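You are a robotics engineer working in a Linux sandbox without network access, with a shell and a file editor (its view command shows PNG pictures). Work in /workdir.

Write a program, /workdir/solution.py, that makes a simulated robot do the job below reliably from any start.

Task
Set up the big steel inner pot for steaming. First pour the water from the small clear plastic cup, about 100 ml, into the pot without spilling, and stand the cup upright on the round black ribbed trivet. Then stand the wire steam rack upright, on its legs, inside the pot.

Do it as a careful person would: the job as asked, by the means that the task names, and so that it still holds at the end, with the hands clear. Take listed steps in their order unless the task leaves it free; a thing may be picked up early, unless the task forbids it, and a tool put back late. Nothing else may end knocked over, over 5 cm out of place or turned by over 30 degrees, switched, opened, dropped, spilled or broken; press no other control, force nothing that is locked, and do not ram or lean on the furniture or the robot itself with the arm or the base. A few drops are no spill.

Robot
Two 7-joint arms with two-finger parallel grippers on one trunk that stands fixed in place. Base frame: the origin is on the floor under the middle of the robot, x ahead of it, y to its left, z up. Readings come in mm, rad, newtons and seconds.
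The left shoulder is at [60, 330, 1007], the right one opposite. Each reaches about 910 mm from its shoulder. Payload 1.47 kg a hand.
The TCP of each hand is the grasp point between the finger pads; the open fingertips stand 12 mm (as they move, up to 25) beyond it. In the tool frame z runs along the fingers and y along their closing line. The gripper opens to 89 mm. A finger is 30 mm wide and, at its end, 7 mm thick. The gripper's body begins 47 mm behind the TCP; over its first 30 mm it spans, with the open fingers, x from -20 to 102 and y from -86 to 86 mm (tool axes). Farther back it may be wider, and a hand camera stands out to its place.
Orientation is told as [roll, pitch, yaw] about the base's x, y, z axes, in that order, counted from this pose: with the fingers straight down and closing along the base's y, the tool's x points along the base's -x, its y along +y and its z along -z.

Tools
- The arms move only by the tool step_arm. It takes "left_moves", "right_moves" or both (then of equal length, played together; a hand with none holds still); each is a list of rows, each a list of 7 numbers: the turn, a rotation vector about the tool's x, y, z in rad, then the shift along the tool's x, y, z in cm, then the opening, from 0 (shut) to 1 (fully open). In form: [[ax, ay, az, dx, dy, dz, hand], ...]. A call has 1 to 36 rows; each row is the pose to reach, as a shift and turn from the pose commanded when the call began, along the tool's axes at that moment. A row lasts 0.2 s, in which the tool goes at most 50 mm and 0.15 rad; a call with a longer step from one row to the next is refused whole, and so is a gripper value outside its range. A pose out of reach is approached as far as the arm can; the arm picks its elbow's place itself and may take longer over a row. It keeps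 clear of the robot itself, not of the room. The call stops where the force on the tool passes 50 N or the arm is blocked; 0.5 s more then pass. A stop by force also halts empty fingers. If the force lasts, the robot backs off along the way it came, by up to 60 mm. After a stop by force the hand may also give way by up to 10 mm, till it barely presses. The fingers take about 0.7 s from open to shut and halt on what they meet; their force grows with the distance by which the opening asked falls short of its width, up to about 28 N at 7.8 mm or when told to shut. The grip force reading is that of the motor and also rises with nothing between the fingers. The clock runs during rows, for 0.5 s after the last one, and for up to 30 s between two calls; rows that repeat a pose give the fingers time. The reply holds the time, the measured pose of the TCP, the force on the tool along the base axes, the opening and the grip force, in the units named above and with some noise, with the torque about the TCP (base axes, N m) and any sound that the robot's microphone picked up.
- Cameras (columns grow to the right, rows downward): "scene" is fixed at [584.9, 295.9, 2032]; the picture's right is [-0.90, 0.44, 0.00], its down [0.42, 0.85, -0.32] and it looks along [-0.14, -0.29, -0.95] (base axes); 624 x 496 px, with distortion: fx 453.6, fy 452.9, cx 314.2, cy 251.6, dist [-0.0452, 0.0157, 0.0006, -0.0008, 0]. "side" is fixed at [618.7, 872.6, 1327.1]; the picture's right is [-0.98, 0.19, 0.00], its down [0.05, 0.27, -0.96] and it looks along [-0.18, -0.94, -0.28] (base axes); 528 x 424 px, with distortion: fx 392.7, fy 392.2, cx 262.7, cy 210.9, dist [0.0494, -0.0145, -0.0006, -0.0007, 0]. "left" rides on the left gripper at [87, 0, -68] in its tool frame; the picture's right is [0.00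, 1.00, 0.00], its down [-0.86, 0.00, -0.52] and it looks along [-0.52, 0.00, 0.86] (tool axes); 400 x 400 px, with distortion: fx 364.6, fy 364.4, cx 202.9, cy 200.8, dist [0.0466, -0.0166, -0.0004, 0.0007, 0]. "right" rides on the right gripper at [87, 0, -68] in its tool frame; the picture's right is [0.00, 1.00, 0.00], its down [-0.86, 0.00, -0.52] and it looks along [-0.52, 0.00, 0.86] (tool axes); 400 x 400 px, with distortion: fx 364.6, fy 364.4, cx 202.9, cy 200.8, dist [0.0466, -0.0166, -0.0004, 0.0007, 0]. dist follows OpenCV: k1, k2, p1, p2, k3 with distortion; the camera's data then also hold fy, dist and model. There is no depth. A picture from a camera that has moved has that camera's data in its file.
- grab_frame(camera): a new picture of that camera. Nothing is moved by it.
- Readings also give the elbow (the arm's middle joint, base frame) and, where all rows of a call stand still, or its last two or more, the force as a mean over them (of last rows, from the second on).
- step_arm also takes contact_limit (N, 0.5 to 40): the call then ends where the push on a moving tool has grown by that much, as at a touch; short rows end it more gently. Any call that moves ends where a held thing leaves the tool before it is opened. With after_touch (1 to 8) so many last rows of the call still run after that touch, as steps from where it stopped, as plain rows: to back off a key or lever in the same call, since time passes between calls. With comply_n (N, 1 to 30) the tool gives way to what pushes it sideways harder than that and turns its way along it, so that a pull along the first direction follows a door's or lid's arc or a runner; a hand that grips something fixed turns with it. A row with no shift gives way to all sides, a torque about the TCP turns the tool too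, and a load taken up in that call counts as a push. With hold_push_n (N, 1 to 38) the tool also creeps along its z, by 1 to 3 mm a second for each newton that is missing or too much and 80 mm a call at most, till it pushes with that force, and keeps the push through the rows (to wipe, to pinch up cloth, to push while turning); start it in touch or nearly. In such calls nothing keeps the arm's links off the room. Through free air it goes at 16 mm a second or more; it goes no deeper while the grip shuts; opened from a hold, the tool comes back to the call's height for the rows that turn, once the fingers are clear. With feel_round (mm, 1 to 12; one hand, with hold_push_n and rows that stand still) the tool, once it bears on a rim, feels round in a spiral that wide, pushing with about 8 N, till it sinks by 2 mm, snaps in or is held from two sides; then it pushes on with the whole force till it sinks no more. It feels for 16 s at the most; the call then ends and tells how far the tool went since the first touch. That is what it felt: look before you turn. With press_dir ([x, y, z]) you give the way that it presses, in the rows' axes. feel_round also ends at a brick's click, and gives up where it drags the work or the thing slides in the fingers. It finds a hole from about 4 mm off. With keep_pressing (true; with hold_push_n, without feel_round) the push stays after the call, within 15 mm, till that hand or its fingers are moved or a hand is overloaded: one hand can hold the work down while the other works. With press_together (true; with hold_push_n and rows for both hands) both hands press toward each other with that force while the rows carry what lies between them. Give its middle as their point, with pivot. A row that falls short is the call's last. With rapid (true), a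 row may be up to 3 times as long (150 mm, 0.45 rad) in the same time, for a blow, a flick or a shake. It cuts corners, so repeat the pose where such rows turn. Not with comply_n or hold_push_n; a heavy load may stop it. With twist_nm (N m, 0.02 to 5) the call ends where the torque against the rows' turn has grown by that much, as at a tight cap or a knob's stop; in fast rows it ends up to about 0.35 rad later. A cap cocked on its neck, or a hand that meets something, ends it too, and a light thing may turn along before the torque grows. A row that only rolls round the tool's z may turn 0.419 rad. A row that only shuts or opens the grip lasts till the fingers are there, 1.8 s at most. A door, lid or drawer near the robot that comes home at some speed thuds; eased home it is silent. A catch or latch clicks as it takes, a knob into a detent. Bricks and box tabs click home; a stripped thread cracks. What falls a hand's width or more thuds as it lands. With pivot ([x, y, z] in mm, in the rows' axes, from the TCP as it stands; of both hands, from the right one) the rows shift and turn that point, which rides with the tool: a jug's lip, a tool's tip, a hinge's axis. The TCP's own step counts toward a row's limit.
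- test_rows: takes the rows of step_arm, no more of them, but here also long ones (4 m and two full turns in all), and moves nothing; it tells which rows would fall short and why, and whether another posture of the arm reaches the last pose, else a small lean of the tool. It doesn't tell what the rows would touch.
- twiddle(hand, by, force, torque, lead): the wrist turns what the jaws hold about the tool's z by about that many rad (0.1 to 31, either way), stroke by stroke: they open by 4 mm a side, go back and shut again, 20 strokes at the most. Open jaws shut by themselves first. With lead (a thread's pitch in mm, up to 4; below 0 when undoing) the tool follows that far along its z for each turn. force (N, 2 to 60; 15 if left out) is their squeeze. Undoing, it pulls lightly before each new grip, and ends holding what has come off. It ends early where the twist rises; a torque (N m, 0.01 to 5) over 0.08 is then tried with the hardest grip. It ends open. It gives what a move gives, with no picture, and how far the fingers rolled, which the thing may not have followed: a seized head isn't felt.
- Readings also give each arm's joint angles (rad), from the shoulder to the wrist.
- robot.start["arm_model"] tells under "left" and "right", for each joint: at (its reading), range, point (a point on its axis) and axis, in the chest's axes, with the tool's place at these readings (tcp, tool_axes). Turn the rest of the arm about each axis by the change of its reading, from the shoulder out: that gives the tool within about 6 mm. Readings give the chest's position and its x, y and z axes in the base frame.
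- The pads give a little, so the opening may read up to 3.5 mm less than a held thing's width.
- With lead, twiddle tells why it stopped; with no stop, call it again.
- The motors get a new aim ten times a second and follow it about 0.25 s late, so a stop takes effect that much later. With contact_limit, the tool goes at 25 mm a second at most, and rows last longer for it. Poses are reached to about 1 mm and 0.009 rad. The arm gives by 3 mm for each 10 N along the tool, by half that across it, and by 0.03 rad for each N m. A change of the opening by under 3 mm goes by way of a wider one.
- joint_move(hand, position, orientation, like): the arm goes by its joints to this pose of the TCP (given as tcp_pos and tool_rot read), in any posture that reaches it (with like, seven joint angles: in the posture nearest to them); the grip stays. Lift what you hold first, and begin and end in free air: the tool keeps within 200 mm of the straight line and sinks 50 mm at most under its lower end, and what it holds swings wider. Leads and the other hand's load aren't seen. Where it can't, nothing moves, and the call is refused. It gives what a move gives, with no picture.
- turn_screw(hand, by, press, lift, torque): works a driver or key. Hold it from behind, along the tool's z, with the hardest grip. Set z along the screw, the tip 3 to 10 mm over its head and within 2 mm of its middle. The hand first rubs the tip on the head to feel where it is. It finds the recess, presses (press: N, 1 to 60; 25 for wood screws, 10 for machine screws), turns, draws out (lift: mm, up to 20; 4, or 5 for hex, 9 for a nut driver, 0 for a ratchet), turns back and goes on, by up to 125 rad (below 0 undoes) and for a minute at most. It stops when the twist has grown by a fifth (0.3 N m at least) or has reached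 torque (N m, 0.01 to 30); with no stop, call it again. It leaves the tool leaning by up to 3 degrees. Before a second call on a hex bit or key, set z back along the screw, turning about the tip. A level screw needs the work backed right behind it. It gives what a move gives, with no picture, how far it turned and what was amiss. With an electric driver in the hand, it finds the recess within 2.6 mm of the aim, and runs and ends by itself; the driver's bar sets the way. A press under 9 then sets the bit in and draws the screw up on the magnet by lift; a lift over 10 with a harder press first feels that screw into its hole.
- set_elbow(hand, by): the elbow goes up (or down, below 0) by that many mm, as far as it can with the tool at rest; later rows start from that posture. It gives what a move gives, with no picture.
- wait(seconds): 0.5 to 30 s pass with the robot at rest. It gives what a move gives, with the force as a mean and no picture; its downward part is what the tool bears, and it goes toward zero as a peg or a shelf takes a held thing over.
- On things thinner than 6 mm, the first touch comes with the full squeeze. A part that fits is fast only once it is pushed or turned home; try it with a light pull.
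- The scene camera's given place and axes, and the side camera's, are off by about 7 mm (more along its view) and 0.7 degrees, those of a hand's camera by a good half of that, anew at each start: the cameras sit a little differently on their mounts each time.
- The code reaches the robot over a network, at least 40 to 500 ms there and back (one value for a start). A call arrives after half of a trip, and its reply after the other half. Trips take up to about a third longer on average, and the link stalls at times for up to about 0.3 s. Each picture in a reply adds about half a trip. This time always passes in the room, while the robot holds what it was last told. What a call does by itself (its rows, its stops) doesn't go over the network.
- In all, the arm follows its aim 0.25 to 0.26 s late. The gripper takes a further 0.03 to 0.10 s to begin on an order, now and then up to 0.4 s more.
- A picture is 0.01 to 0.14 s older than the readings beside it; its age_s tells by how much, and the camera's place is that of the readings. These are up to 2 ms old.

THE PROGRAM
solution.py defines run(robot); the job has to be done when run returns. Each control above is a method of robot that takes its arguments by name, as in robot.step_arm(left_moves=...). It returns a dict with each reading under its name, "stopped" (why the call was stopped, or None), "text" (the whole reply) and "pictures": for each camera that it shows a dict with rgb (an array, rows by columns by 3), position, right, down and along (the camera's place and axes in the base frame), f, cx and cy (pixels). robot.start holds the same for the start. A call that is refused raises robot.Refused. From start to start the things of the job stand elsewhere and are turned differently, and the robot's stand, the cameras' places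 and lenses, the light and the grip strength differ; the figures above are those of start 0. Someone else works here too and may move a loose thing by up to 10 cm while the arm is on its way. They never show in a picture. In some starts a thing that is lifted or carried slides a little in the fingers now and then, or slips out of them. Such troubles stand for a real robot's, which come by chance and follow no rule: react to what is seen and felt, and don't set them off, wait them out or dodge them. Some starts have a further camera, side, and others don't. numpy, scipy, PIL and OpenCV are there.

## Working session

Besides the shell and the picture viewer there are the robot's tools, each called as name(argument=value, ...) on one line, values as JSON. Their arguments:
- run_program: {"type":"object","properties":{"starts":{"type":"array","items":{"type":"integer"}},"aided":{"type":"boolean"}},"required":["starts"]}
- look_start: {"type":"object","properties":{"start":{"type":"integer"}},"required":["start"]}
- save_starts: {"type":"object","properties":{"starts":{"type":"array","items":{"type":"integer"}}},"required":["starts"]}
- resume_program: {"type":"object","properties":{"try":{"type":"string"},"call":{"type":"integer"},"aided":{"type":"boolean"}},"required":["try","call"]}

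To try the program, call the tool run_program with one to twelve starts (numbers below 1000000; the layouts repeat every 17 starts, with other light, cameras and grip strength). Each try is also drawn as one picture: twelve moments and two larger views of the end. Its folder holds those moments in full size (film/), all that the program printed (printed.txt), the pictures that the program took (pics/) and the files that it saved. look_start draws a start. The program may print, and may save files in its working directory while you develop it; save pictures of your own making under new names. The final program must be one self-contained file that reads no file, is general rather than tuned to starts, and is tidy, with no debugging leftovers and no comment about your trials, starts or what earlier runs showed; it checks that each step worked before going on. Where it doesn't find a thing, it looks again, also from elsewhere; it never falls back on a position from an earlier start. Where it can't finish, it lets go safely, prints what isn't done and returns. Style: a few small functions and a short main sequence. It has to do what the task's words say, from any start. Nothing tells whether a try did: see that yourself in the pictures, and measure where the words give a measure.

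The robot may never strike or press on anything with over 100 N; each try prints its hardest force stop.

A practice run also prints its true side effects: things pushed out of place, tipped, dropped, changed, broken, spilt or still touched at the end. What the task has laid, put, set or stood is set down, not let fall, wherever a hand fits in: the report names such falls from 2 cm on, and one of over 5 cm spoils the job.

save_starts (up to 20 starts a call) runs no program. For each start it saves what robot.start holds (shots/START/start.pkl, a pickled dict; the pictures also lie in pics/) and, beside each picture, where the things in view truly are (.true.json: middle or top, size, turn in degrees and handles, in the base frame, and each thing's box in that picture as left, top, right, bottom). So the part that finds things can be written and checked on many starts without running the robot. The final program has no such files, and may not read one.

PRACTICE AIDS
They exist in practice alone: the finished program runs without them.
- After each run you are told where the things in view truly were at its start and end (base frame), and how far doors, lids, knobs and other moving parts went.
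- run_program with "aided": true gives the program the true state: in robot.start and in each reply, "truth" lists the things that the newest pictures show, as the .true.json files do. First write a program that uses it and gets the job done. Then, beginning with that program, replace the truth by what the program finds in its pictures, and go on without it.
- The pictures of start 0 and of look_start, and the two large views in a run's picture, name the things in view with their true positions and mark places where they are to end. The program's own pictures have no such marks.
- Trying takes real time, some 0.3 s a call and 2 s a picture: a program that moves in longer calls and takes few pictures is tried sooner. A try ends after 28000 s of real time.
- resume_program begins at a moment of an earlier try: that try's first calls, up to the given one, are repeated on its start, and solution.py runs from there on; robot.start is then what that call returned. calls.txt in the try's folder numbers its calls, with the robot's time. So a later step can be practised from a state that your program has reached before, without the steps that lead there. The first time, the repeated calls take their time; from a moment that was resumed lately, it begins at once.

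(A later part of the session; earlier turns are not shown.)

View /tmp/scene0.png

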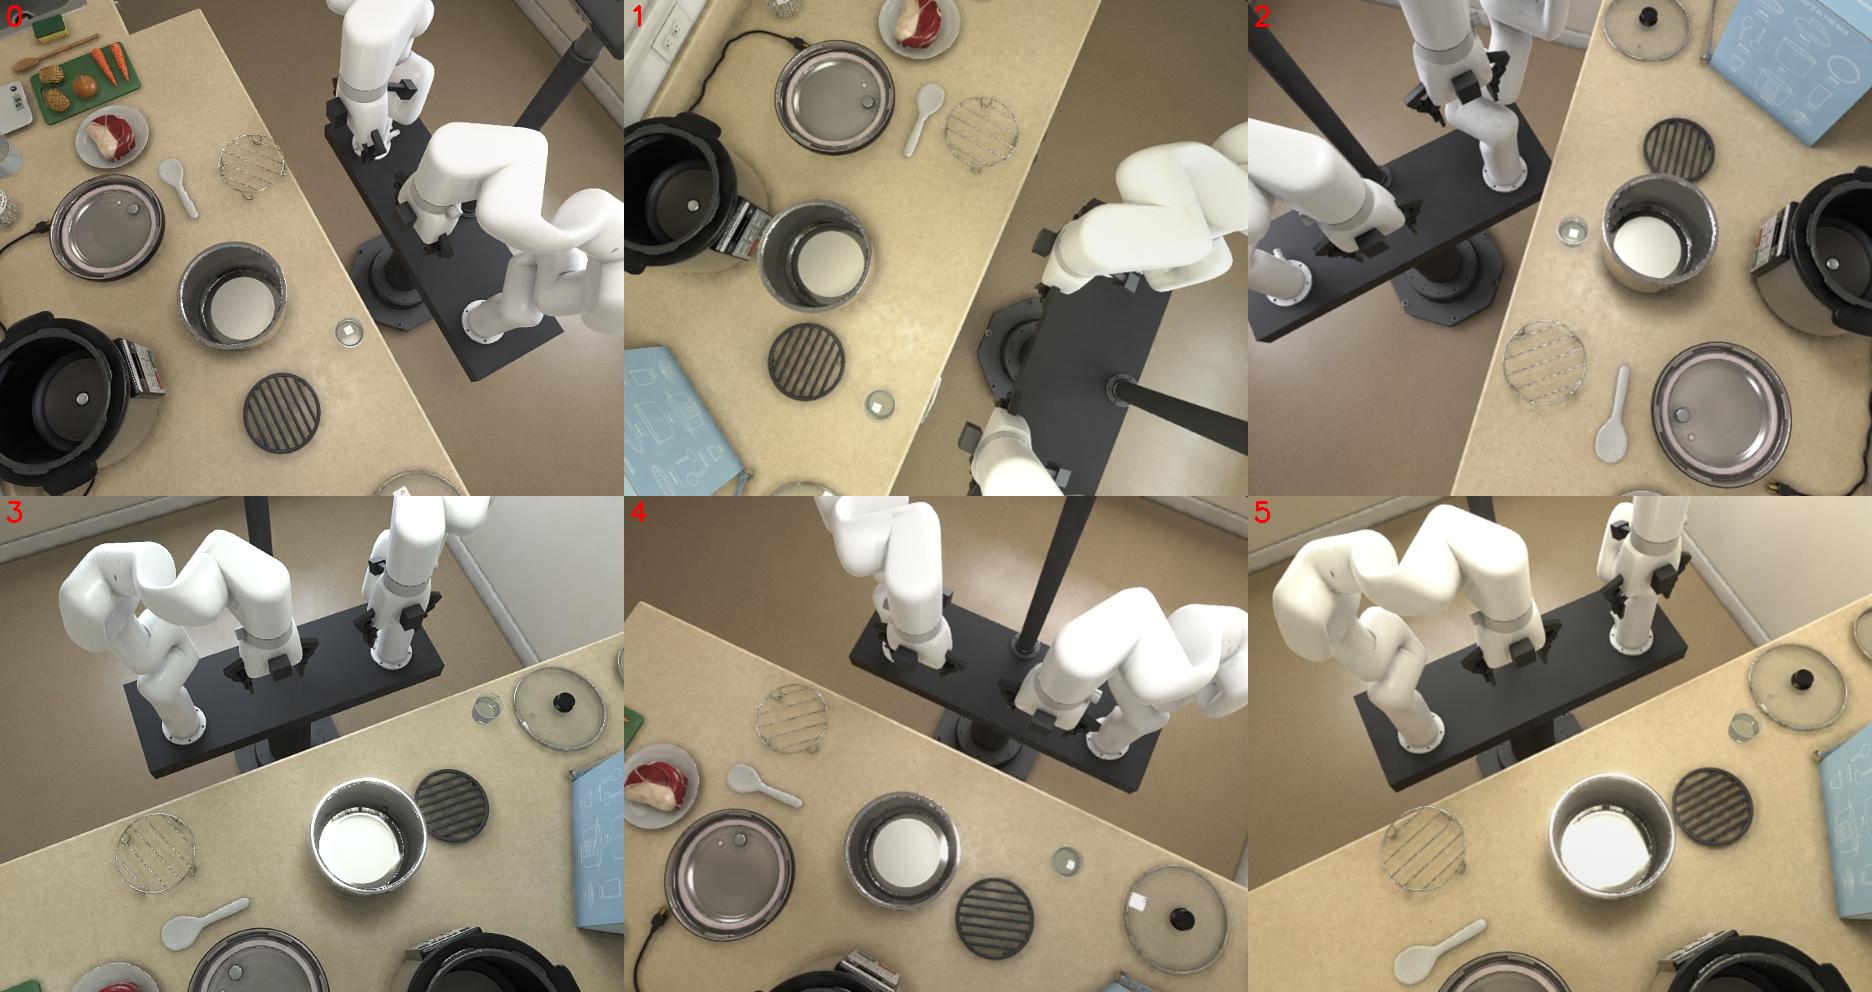

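View /tmp/scene1.png

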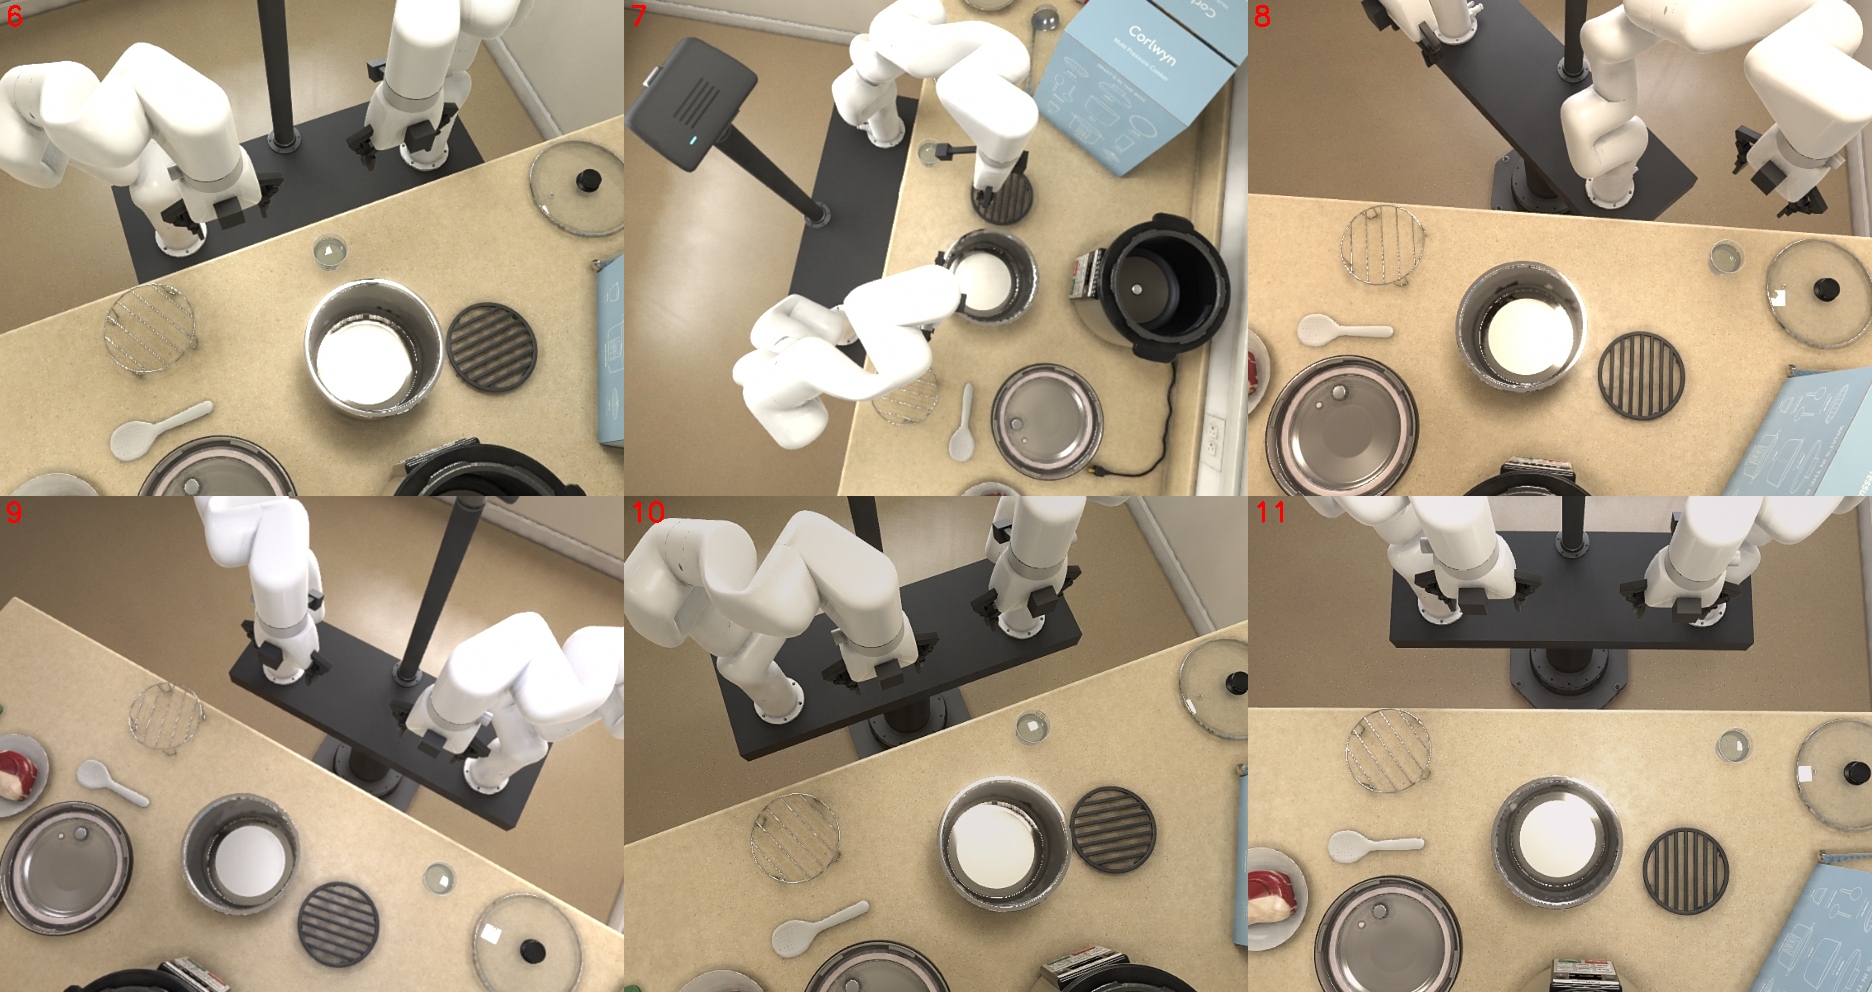

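View /tmp/scene2.png

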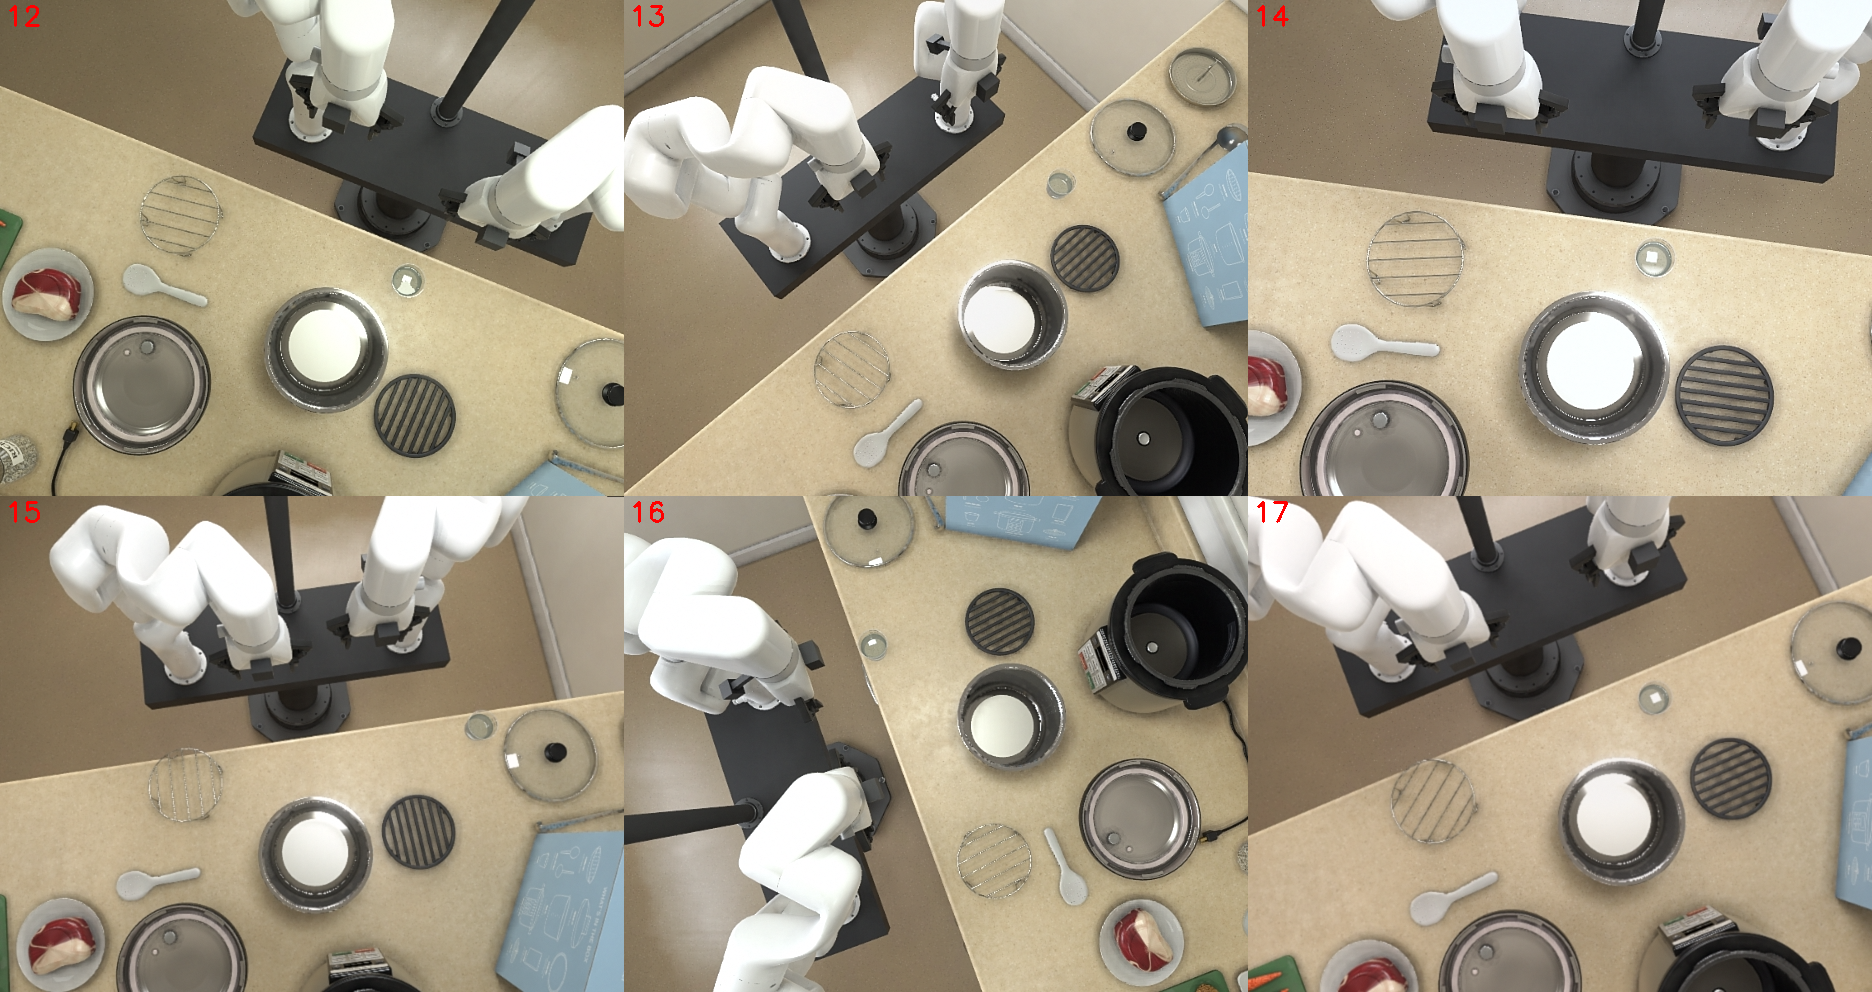

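View /tmp/side0.png

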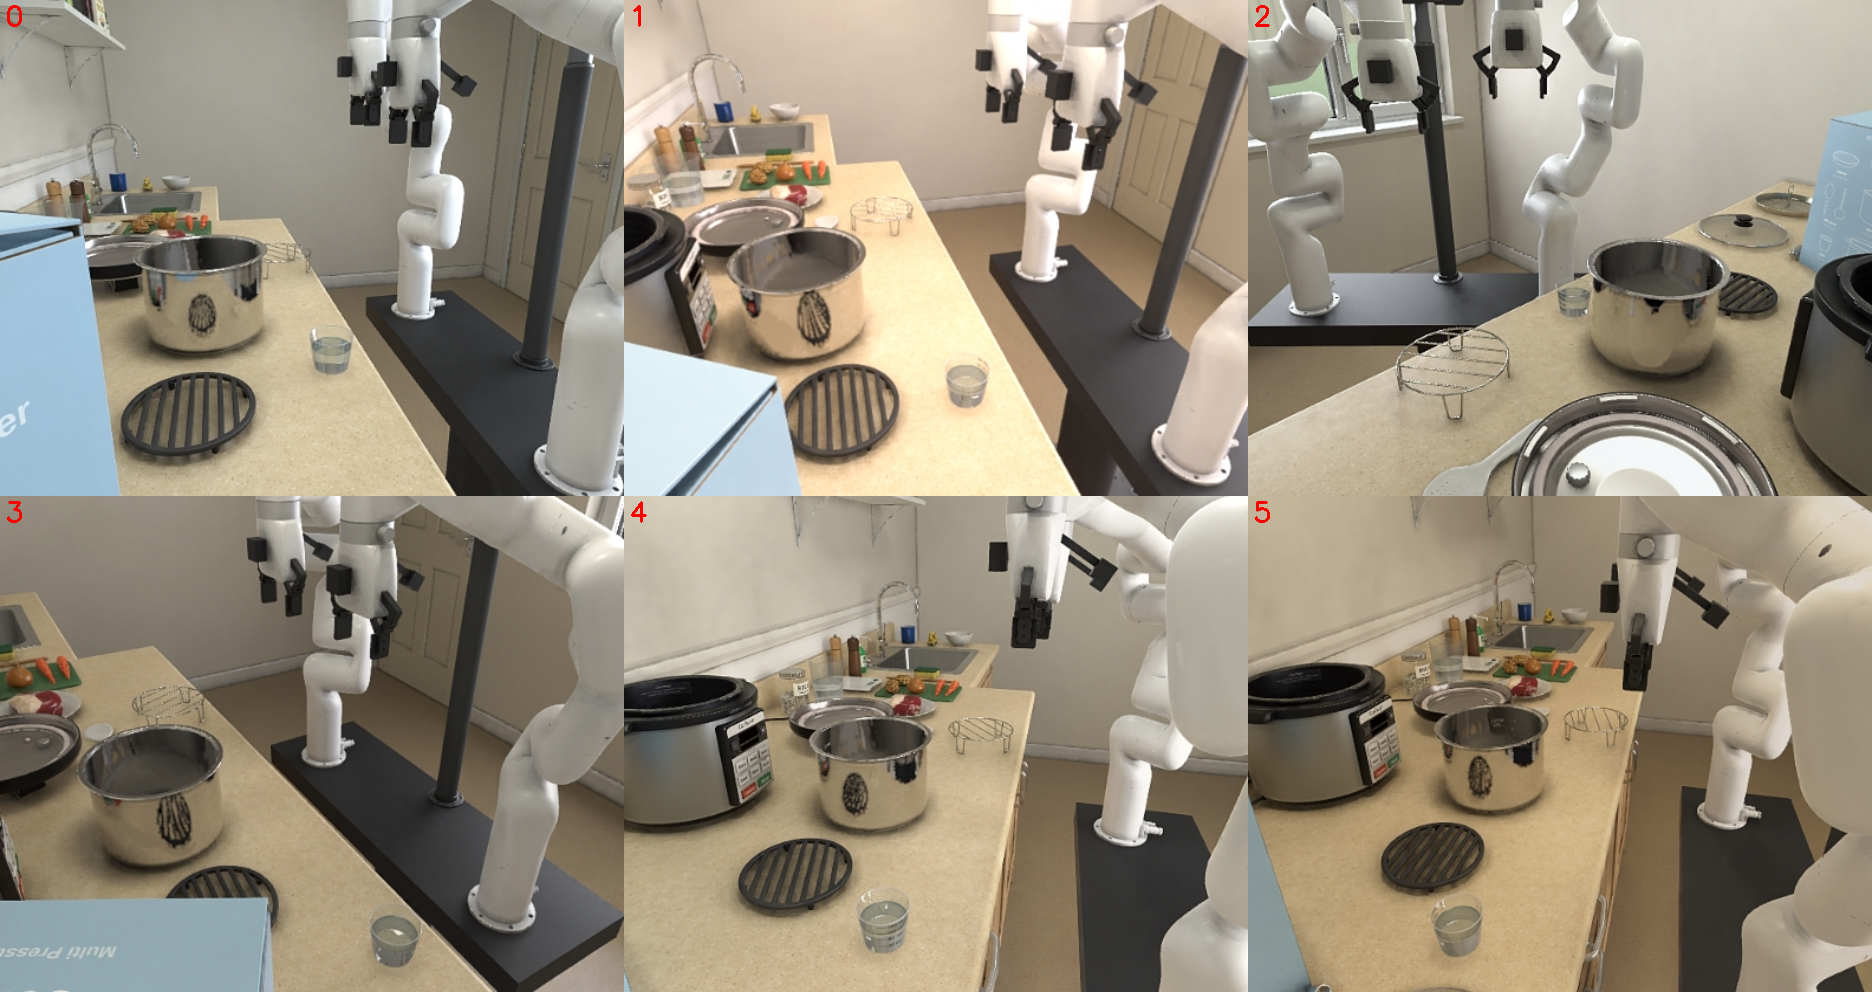

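```bash
cd /workdir; python3 -c "
import cv2, numpy as np, json
rows=[]
for name,cam in [('steam rack','scene'),('steam rack','right'),('steam rack','side'),('rice cup','left'),('rice cup','side')]:
    r=[]
    for i in range(20):
        t=json.load(open(f'shots/{i}/pics/000_{cam}.true.json'))['things']
        im=cv2.imread(f'shots/{i}/pics/000_{cam}.png')
        for x in t:
            if x['name']==name and 'box' in x:
                l,tp,rr,b=x['box']
                if l<3 or tp<3 or rr>im.shape[1]-3 or b>im.shape[0]-3: continue
                c=((l+rr)/2,(tp+b)/2); s=int(max(rr-l,b-tp)*1.2)
                m=cv2.resize(cv2.getRectSubPix(im,(s,s),c),(300,300),interpolation=cv2.INTER_CUBIC)
                cv2.putText(m,f'{i} {x[\"yaw\"]}',(5,25),0,0.7,(0,0,255),2)
                r.append(m)
    r=(r+[np.zeros((300,300,3),np.uint8)]*6)[:6]
    rows.append(np.hstack(r))
cv2.imwrite('/tmp/a.png',np.vstack(rows))
"
```

```text
(no output)
```

View /tmp/a.png

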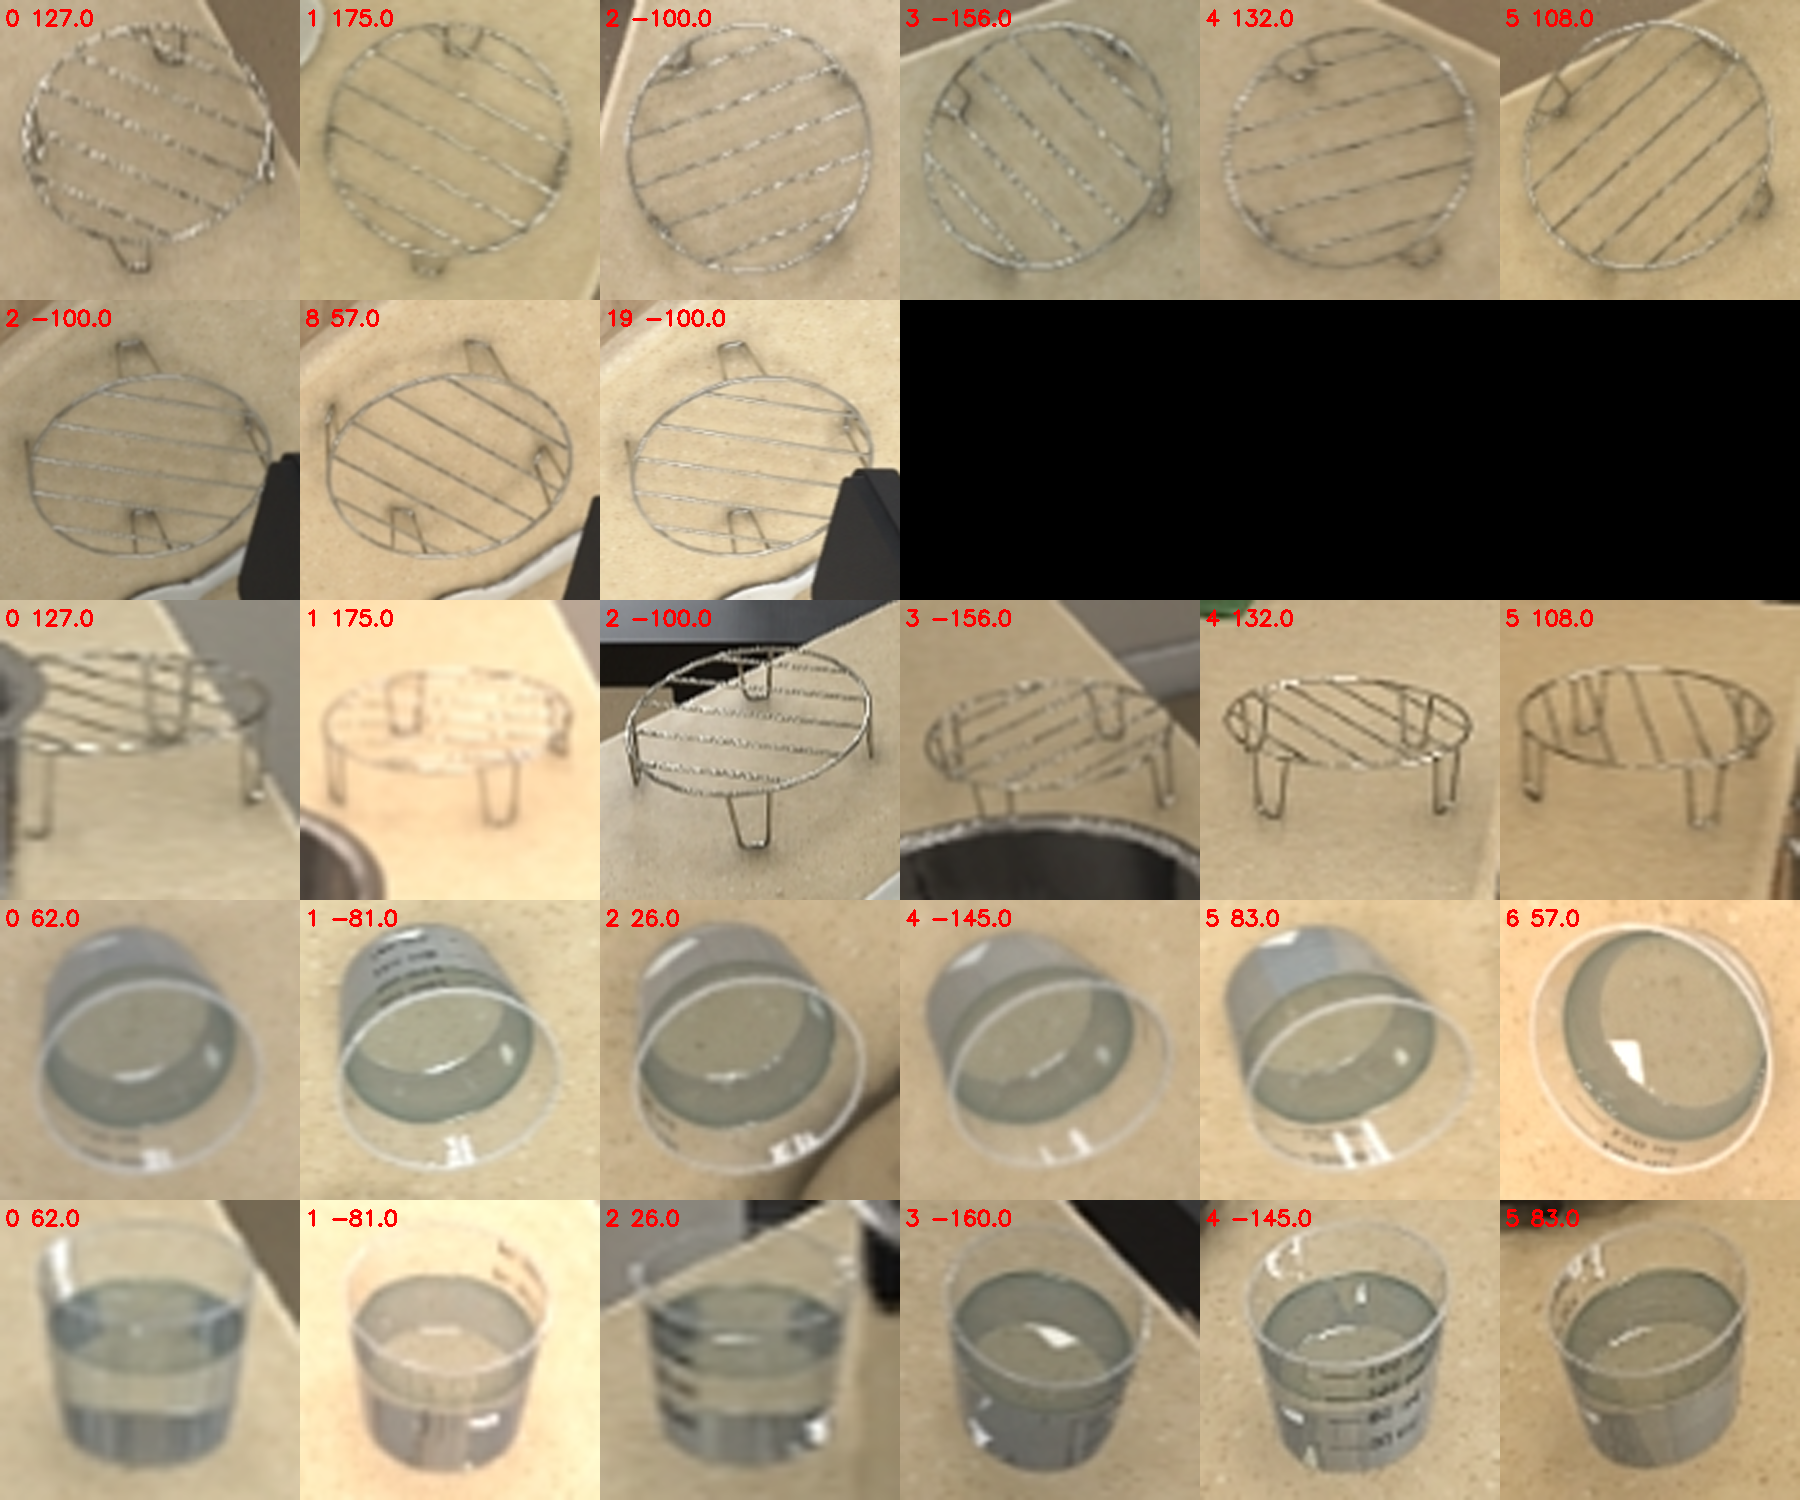

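```bash
cd /workdir; mkdir -p dev; cat > dev/base.py <<'E'
import numpy as np, cv2, pickle
from scipy.spatial.transform import Rotation as Rot
FLIP=np.diag([-1.,1,-1])
def aim(az, lean, roll=0.):
    """camera outward/on top; az = horizontal direction the fingers lean to (deg)"""
    return (Rot.from_euler('z',az,degrees=True)*Rot.from_euler('y',-lean,degrees=True)*Rot.from_euler('z',180+roll,degrees=True)).as_matrix()@FLIP
class Arm:
    def __init__(s,robot,side):
        s.r=robot; s.side=side; s.last=robot.start; s.grip=1.
    def pose(s):
        return np.array(s.last[s.side+'_tcp_pos'],float), Rot.from_euler('xyz',s.last[s.side+'_tool_rot']).as_matrix()@FLIP
    def rows(s,path):
        p0,R0=s.pose()
        return [[*Rot.from_matrix(R0.T@R).as_rotvec(),*(R0.T@(p-p0)/10),s.grip] for p,R in path]
    def line(s,p,R,mm=40,rad=.13,a=None):
        p0,R0=a or s.pose(); p=np.array(p,float)
        rv=Rot.from_matrix(R0.T@R).as_rotvec()
        n=int(max(np.linalg.norm(p-p0)/mm,np.linalg.norm(rv)/rad))+1
        return [(p0+(p-p0)*k/n,R0@Rot.from_rotvec(rv*k/n).as_matrix()) for k in range(1,n+1)]
    def play(s,path,**kw):
        for i in range(0,len(path),36):
            s.last=s.r.step_arm(**{s.side+'_moves':[[float(v) for v in r] for r in s.rows(path[i:i+36])]},**kw)
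            if s.last['stopped']: print('STOP',s.last['stopped']); break
        p,R=s.pose()
        print(s.side,'t',s.last['time_s'],'err',(p-path[-1][0]).round(1),np.round(Rot.from_matrix(R.T@path[-1][1]).magnitude(),3),'q',s.last[s.side+'_joint angles'],'el',s.last[s.side+'_elbow'],'w',s.last[s.side+'_grip_width'],s.last[s.side+'_gripper_force'],'F',s.last[s.side+'_ft_force'],list(s.last.get('pictures',{})))
        return s.last
    def go(s,p,R,mm=40,rad=.13,**kw): return s.play(s.line(p,R,mm,rad),**kw)
    def set(s,g):
        s.grip=g; return s.play([s.pose()])
def things(r): return {t['name']:t for t in r['truth'] if 'centre' in t}
E
cat dev/base.py > solution.py; cat >> solution.py <<'E'
def run(robot):
    L=Arm(robot,'left'); R=Arm(robot,'right')
    print(robot.start['truth'])
    r=robot.test_rows(left_moves=L.rows([(np.array([400,300,1250.]),aim(90,0)),(np.array([400,300,1250.]),aim(0,20)),(np.array([900,0,1250.]),aim(0,0))]))
    print({k:v for k,v in r.items() if k!='pictures'})
    r=robot.test_rows(left_moves=L.rows([(np.array([400,300,1250.]),aim(90,0)),(np.array([400,300,1250.]),aim(0,20))]))
    print({k:v for k,v in r.items() if k!='pictures'})
    L.go([380,330,1250],aim(90,0))
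    print(L.last['text']); print(L.last.keys())
    R.go([380,-330,1250],aim(100,0))
    r=L.go([400,200,1100],aim(0,0))
    r=robot.grab_frame(camera='left'); print(r['text'],r.keys())
    robot.grab_frame(camera='side')
    R.go([380,-330,1150],aim(0,0))
    robot.grab_frame(camera='right')
    R.go([430,-330,1080],aim(0,20))
    robot.grab_frame(camera='right')
    # view left gripper from right camera
    L.go([400,200,1200],aim(0,0))
    R.go([400,-200,1250],aim(90,30))
    R.go([400,-50,1230],aim(90,110))
    robot.grab_frame(camera='right')
    L.go([400,200,1200],aim(-90,0))
    robot.grab_frame(camera='right')
    L.set(0.75)
    robot.grab_frame(camera='right')
    robot.grab_frame(camera='left')
    robot.grab_frame(camera='side')
    print(robot.wait(seconds=0.5)['text'])
E
```

```text
(no output)
```

run_program(starts=[0], aided=true)

```text
start 0: the program ran to its end; ended at 34 s after 22 calls; force stops 0; side effects: none; picture: runs/002_start0/film.png
truly, at the start (base frame, mm): rice cup middle [446.0, 200.0, 940.0], turned 62.0 degrees; inner pot middle [650.0, 20.0, 992.0], turned -90.0 degrees; trivet middle [670.0, 290.0, 919.0], turned -90.0 degrees; steam rack middle [465.0, -321.0, 935.0], turned 127.0 degrees; inner pot top [650.0, 20.0, 914.0], turned -90.0 degrees
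truly, at the end (base frame, mm): rice cup middle [446.0, 200.0, 940.0], turned 62.0 degrees; inner pot middle [650.0, 20.0, 992.0], turned -90.0 degrees; trivet middle [670.0, 290.0, 919.0], turned -90.0 degrees; steam rack middle [465.0, -321.0, 935.0], turned 127.0 degrees; inner pot top [650.0, 20.0, 914.0], turned -90.0 degrees
arm can', 'right_tcp_pos', 'right_tool_rot', 'right_ft_force', 'right_ft_torque', 'right_grip_width', 'right_gripper_force', 'right_joint angles', 'right_elbow', "left joints allow a turn about the tool's z of", 'chest position', 'chest axes', 'truth', 'pictures'])
right t 7.4 err [ 0.3 -0.1  0.2] 0.004 q [0.082, -0.335, -0.056, 1.534, -0.021, 1.944, -1.723] el [15.6, -336.8, 1301.3] w 89.0 0.1 F [0.3, 0.1, 0.0] []
left t 8.4 err [-33.   96.9 155. ] 1.822 q [2.525, -1.15, -0.377, 1.351, -1.005, 2.733, -3.06] el [273.1, 456.3, 1173.3] w 88.6 0.0 F [-0.3, 0.0, -0.6] []
taken dict_keys(['stopped', 'text', 'taken', 'truth', 'pictures'])
right t 13.1 err [0.5 1.3 0.5] 0.006 q [-0.274, -0.501, 0.188, 1.974, 0.089, 1.656, -0.098] el [-29.7, -294.3, 1288.9] w 89.0 0.1 F [-0.4, -0.4, -0.3] []
right t 15.1 err [-0.2 -0.4 -0.5] 0.006 q [-0.243, -0.663, 0.18, 2.4, 0.162, 1.058, -0.138] el [-74.4, -285.7, 1270.3] w 89.0 0.0 F [0.6, -0.2, -0.2] []
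left t 16.6 err [-33.  97.  55.] 1.822 q [2.525, -1.15, -0.377, 1.351, -1.005, 2.733, -3.06] el [273.1, 456.3, 1173.3] w 88.6 0.1 F [0.0, 0.2, -0.5] []
right t 20.0 err [-0.9 -0.2 -0.1] 0.006 q [0.344, -0.365, -0.243, 1.686, 0.443, 1.728, -1.372] el [10.3, -360.8, 1300.1] w 89.0 0.0 F [-0.4, -0.5, 0.4] []
right t 23.1 err [-0.8 -0.8 -0.2] 0.001 q [0.604, -0.396, -0.415, 2.48, 1.845, 1.497, -2.178] el [14.7, -387.7, 1296.9] w 89.0 0.1 F [0.4, 0.4, -0.8] []
left t 29.1 err [0.2 0.1 0. ] 0.003 q [1.979, -0.757, -0.857, 1.604, -0.611, 2.011, -0.576] el [167.3, 474.9, 1241.1] w 88.6 0.1 F [0.7, 0.6, -0.3] []
left t 31.0 err [-0.2 -0.2  0.2] 0.004 q [1.979, -0.759, -0.855, 1.604, -0.613, 2.011, -0.578] el [167.5, 475.4, 1241.7] w 66.5 0.1 F [0.2, 1.0, 0.8] []
time_s: 34.1
left_tcp_pos: [400.0, 199.9, 1200.2]
left_tool_rot: [0.0, 0.002, 1.571]
left_ft_force: [0.8, -0.5, -0.5]
left_mean force: [0.12, 0.02, 0.23]
left_ft_torque: [-0.02, 0.02, -0.04]
left_grip_width: 66.5
left_gripper_force: 0.0
left_joint angles: [1.979, -0.759, -0.855, 1.604, -0.613, 2.011, -0.578]
left_elbow: [167.5, 475.4, 1241.7]
right_tcp_pos: [399.2, -49.8, 1229.5]
right_tool_rot: [-3.138, 1.225, 1.576]
right_ft_force: [-1.1, -0.5, -0.2]
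right_mean force: [0.0, 0.01, -0.32]
right_ft_torque: [-0.02, 0.01, 0.02]
right_grip_width: 89.0
right_gripper_force: 0.0
right_joint angles: [0.604, -0.394, -0.414, 2.478, 1.845, 1.497, -2.178]
right_elbow: [18.7, -383.2, 1296.4]
chest position: [0.2, -0.0, 1007.0]
chest axes: [[1.0, 0.0, 0.0], [0.0, 1.0, 0.0], [0.0, 0.0, 1.0]]
```

```bash
cd /workdir; ls -R runs | head -80; head -c 5000 runs/002_start0/printed.txt; cat runs/002_start0/calls.txt | cut -c1-200
```

```text
runs:
002_start0

runs/002_start0:
calls.txt
film
film.png
pics
printed.txt
solution.py

runs/002_start0/film:
00_0s.png
01_0s.png
02_7s.png
03_7s.png
04_13s.png
05_13s.png
06_20s.png
07_20s.png
08_29s.png
09_29s.png
10_34s.png
11_34s.png

runs/002_start0/pics:
000_left.json
000_left.png
000_right.json
000_right.png
000_scene.json
000_scene.png
000_side.json
000_side.png
007_left.json
007_left.png
008_side.json
008_side.png
011_right.json
011_right.png
013_right.json
013_right.png
018_right.json
018_right.png
021_right.json
021_right.png
023_right.json
023_right.png
024_left.json
024_left.png
025_side.json
025_side.png
[{'name': 'rice cup', 'centre': [446.0, 200.0, 940.0], 'size': [73.0, 71.0, 60.0], 'yaw': 62.0, 'tilt': 0, 'foot_top_z': [910.0, 970.0]}, {'name': 'inner pot', 'centre': [650.0, 20.0, 992.0], 'size': [242.0, 242.0, 165.0], 'yaw': -90.0, 'tilt': 0, 'foot_top_z': [910.0, 1075.0]}, {'name': 'trivet', 'centre': [670.0, 290.0, 919.0], 'size': [180.0, 180.0, 18.0], 'yaw': -90.0, 'tilt': 0, 'foot_top_z': [910.0, 928.0]}, {'name': 'steam rack', 'centre': [465.0, -321.0, 935.0], 'size': [180.0, 180.0, 50.0], 'yaw': 127.0, 'tilt': 0, 'foot_top_z': [910.0, 960.0]}, {'name': 'inner pot', 'top': [650.0, 20.0, 914.0], 'size': [149.0, 149.0], 'yaw': -90.0}]
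{'stopped': None, 'text': "left hand would fall short: row 1, 2, 3 (row 1: the arm would meet the robot's body; short by 35.0 mm and 0.262 rad; no clear posture reaches the last pose from here)", 'left hand would fall short': "row 1, 2, 3 (row 1: the arm would meet the robot's body; short by 35.0 mm and 0.262 rad; no clear posture reaches the last pose from here)", 'truth': [{'name': 'rice cup', 'centre': [446.0, 200.0, 940.0], 'size': [73.0, 71.0, 60.0], 'yaw': 62.0, 'tilt': 0, 'foot_top_z': [910.0, 970.0]}, {'name': 'inner pot', 'centre': [650.0, 20.0, 992.0], 'size': [242.0, 242.0, 165.0], 'yaw': -90.0, 'tilt': 0, 'foot_top_z': [910.0, 1075.0]}, {'name': 'trivet', 'centre': [670.0, 290.0, 919.0], 'size': [180.0, 180.0, 18.0], 'yaw': -90.0, 'tilt': 0, 'foot_top_z': [910.0, 928.0]}, {'name': 'steam rack', 'centre': [465.0, -321.0, 935.0], 'size': [180.0, 180.0, 50.0], 'yaw': 127.0, 'tilt': 0, 'foot_top_z': [910.0, 960.0]}, {'name': 'inner pot', 'top': [650.0, 20.0, 914.0], 'size': [149.0, 149.0], 'yaw': -90.0}]}
{'stopped': None, 'text': "left hand would fall short: row 1, 2 (row 1: the arm would meet the robot's body; short by 35.0 mm and 0.262 rad; another posture of the arm reaches the last pose)", 'left hand would fall short': "row 1, 2 (row 1: the arm would meet the robot's body; short by 35.0 mm and 0.262 rad; another posture of the arm reaches the last pose)", 'truth': [{'name': 'rice cup', 'centre': [446.0, 200.0, 940.0], 'size': [73.0, 71.0, 60.0], 'yaw': 62.0, 'tilt': 0, 'foot_top_z': [910.0, 970.0]}, {'name': 'inner pot', 'centre': [650.0, 20.0, 992.0], 'size': [242.0, 242.0, 165.0], 'yaw': -90.0, 'tilt': 0, 'foot_top_z': [910.0, 1075.0]}, {'name': 'trivet', 'centre': [670.0, 290.0, 919.0], 'size': [180.0, 180.0, 18.0], 'yaw': -90.0, 'tilt': 0, 'foot_top_z':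 [910.0, 928.0]}, {'name': 'steam rack', 'centre': [465.0, -321.0, 935.0], 'size': [180.0, 180.0, 50.0], 'yaw': 127.0, 'tilt': 0, 'foot_top_z': [910.0, 960.0]}, {'name': 'inner pot', 'top': [650.0, 20.0, 914.0], 'size': [149.0, 149.0], 'yaw': -90.0}]}
left t 4.0 err [-12.7 -33.5   4.8] 0.251 q [2.527, -1.152, -0.377, 1.353, -1.005, 2.733, -3.06] el [272.9, 456.3, 1170.9] w 88.6 0.0 F [0.3, -1.2, -1.1] []
time_s: 4.0
left_tcp_pos: [367.3, 296.5, 1254.8]
left_tool_rot: [0.0, 0.0, -1.32]
left_ft_force: [0.3, -1.2, -1.1]
left_ft_torque: [-0.01, 0.01, -0.02]
left_grip_width: 88.6
left_gripper_force: 0.0
left_joint angles: [2.527, -1.152, -0.377, 1.353, -1.005, 2.733, -3.06]
left_elbow: [272.9, 456.3, 1170.9]
left hand out of reach, approached as far as the arm can: row 12 (row 12: the arm would meet the robot's body; short by 19.0 mm and 0.122 rad)
right_tcp_pos: [310.7, -78.8, 1310.6]
right_tool_rot: [0.002, 0.0, -0.004]
right_ft_force: [-1.1, -0.4, 0.0]
right_ft_torque: [0.02, 0.0, -0.01]
right_grip_width: 89.0
right_gripper_force: 0.1
right_joint angles: [0.466, -0.056, 0.291, 1.033, 0.021, 2.159, -2.368]
right_elbow: [88.7, -300.9, 1301.4]
left joints allow a turn about the tool's z of: [0.0, -6.283]
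chest position: [0.2, -0.0, 1007.0]
chest axes: [[1.0, -0.0001, 0.0], [0.0001, 1.0, 0.0], [0.0, 0.0, 1.0]]
dict_keys(['stopped', 'text', 'time_s', 'left_tcp_pos', 'left_tool_rot', 'left_ft_force', 'left_ft_torque', 'left_grip_width', 'left_gripper_force', 'left_joint angles', 'left_elbow', 'left hand out of reach, approached as far as the arm can', 'right_tcp_pos', 'right_tool_rot', 'right_ft_force', 'right_ft_torque', 'right_grip_width', 'right_gripper_force', 'right_joint angles', 'right_elbow', "left joints allow a turn about the tool's z of", 'chest position', 'chest axes', 'truth', 'pictures'])
right t 7.4 err [ 0.3 -0.1  0.2] 0.004 q [0.082, -0.335, -0.056, 1.534, -0.021, 1.944, -1.723] el [15.6, -336.8, 1301.3] w 89.0 0.1 F [0.3, 0.1, 0.0] []
left t 8.4 err [-33.   96.9 155. ] 1.822 q [2.525, -1.15, -0.377, 1.351, -1.005, 2.733, -3.06] el [273.1, 456.3, 1173.3] w 88.6 0.0 F [-0.3, 0.0, -0.6] []
taken dict_keys(['stopped', 'text', 'taken', 'truth', 'pictures'])
right t 13.1 err [0.5 1.3 0.5] 0.006 q [-0.274, -0.501, 0.188, 1.974, 0.089, 1.656, -0.098] el [-29.7, -294.3, 1288.9] w 89.0 0.1 F [-0.4, -0.4, -0.3] []
right t 15.1 err [-0.2 -0.4 -0.5] 0.006 q [-0.243, -0.663, 0.18, 2.4, 0.162, 1.058, -0.138] el [-74.4, -285.7, 1270.3] w 89.0 0.0 F [0.6, -0.2, -0.2] []
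left t 16.6 err [-33.  97.  55.] 1.822 q 1 0.3 s test_rows
2 0.6 s test_rows
3 4.0 s step_arm
4 7.4 s step_arm
5 8.4 s step_arm
6 8.8 s grab_frame
7 9.3 s grab_frame
8 13.1 s step_arm
9 13.4 s grab_frame
10 15.1 s step_arm
11 15.4 s grab_frame
12 16.6 s step_arm
13 20.0 s step_arm
14 23.1 s step_arm
15 23.5 s grab_frame
16 29.1 s step_arm
17 29.4 s grab_frame
18 31.0 s step_arm
19 31.4 s grab_frame
20 32.0 s grab_frame
21 32.5 s grab_frame
22 34.1 s wait
```

View /workdir/runs/002_start0/film.png

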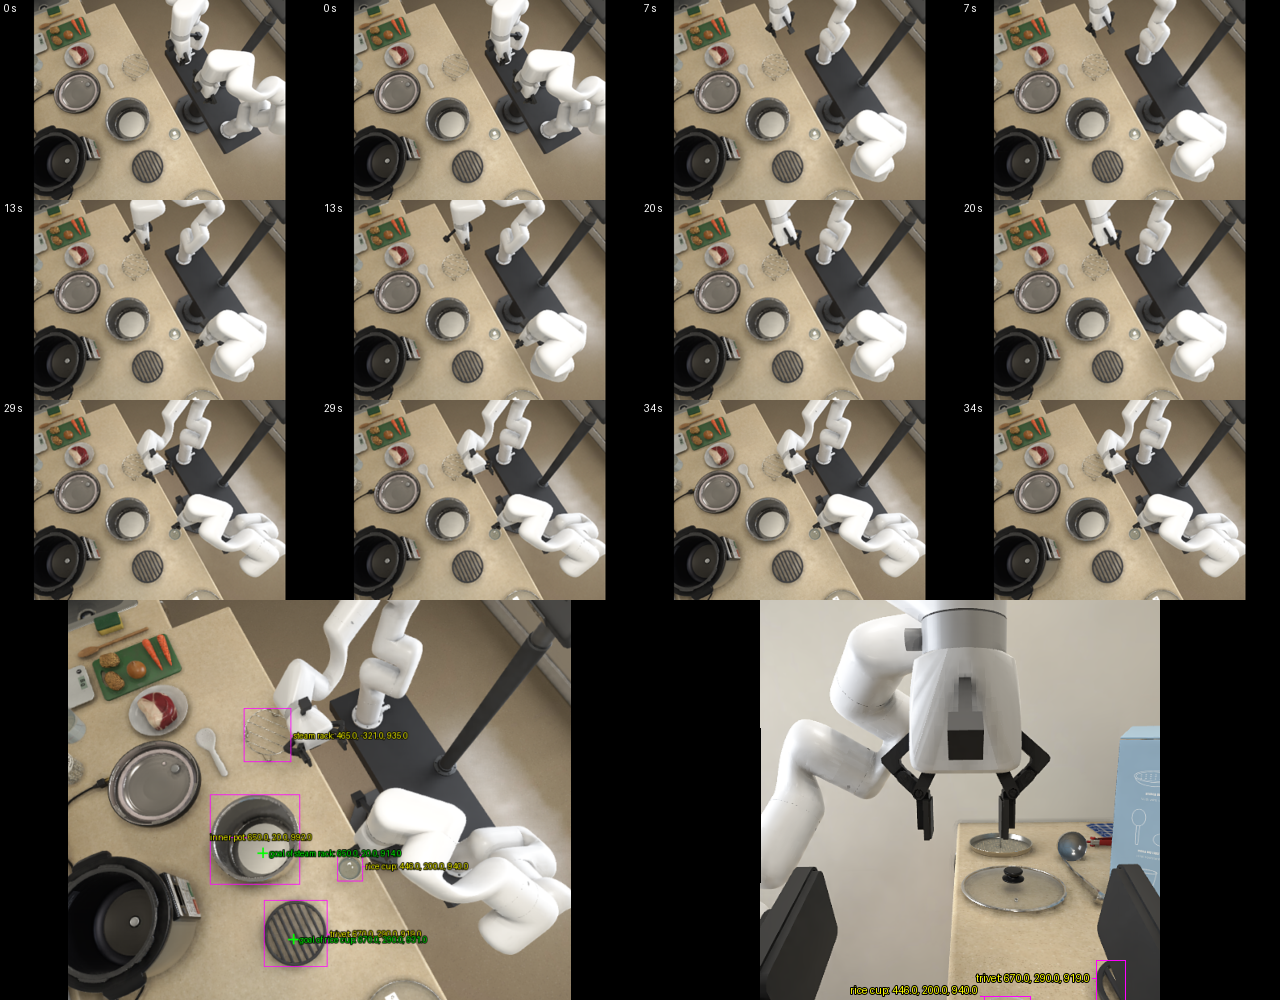

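```bash
cd /workdir; python3 -c "
import cv2, numpy as np
d='runs/002_start0/pics/'
ims=[cv2.resize(cv2.imread(d+n+'.png'),(600,600),interpolation=cv2.INTER_CUBIC) for n in ['011_right','013_right','018_right','021_right','024_left','025_side']]
cv2.imwrite('/tmp/a.png',np.vstack([np.hstack(ims[:3]),np.hstack(ims[3:])]))
"
```

```text
(no output)
```

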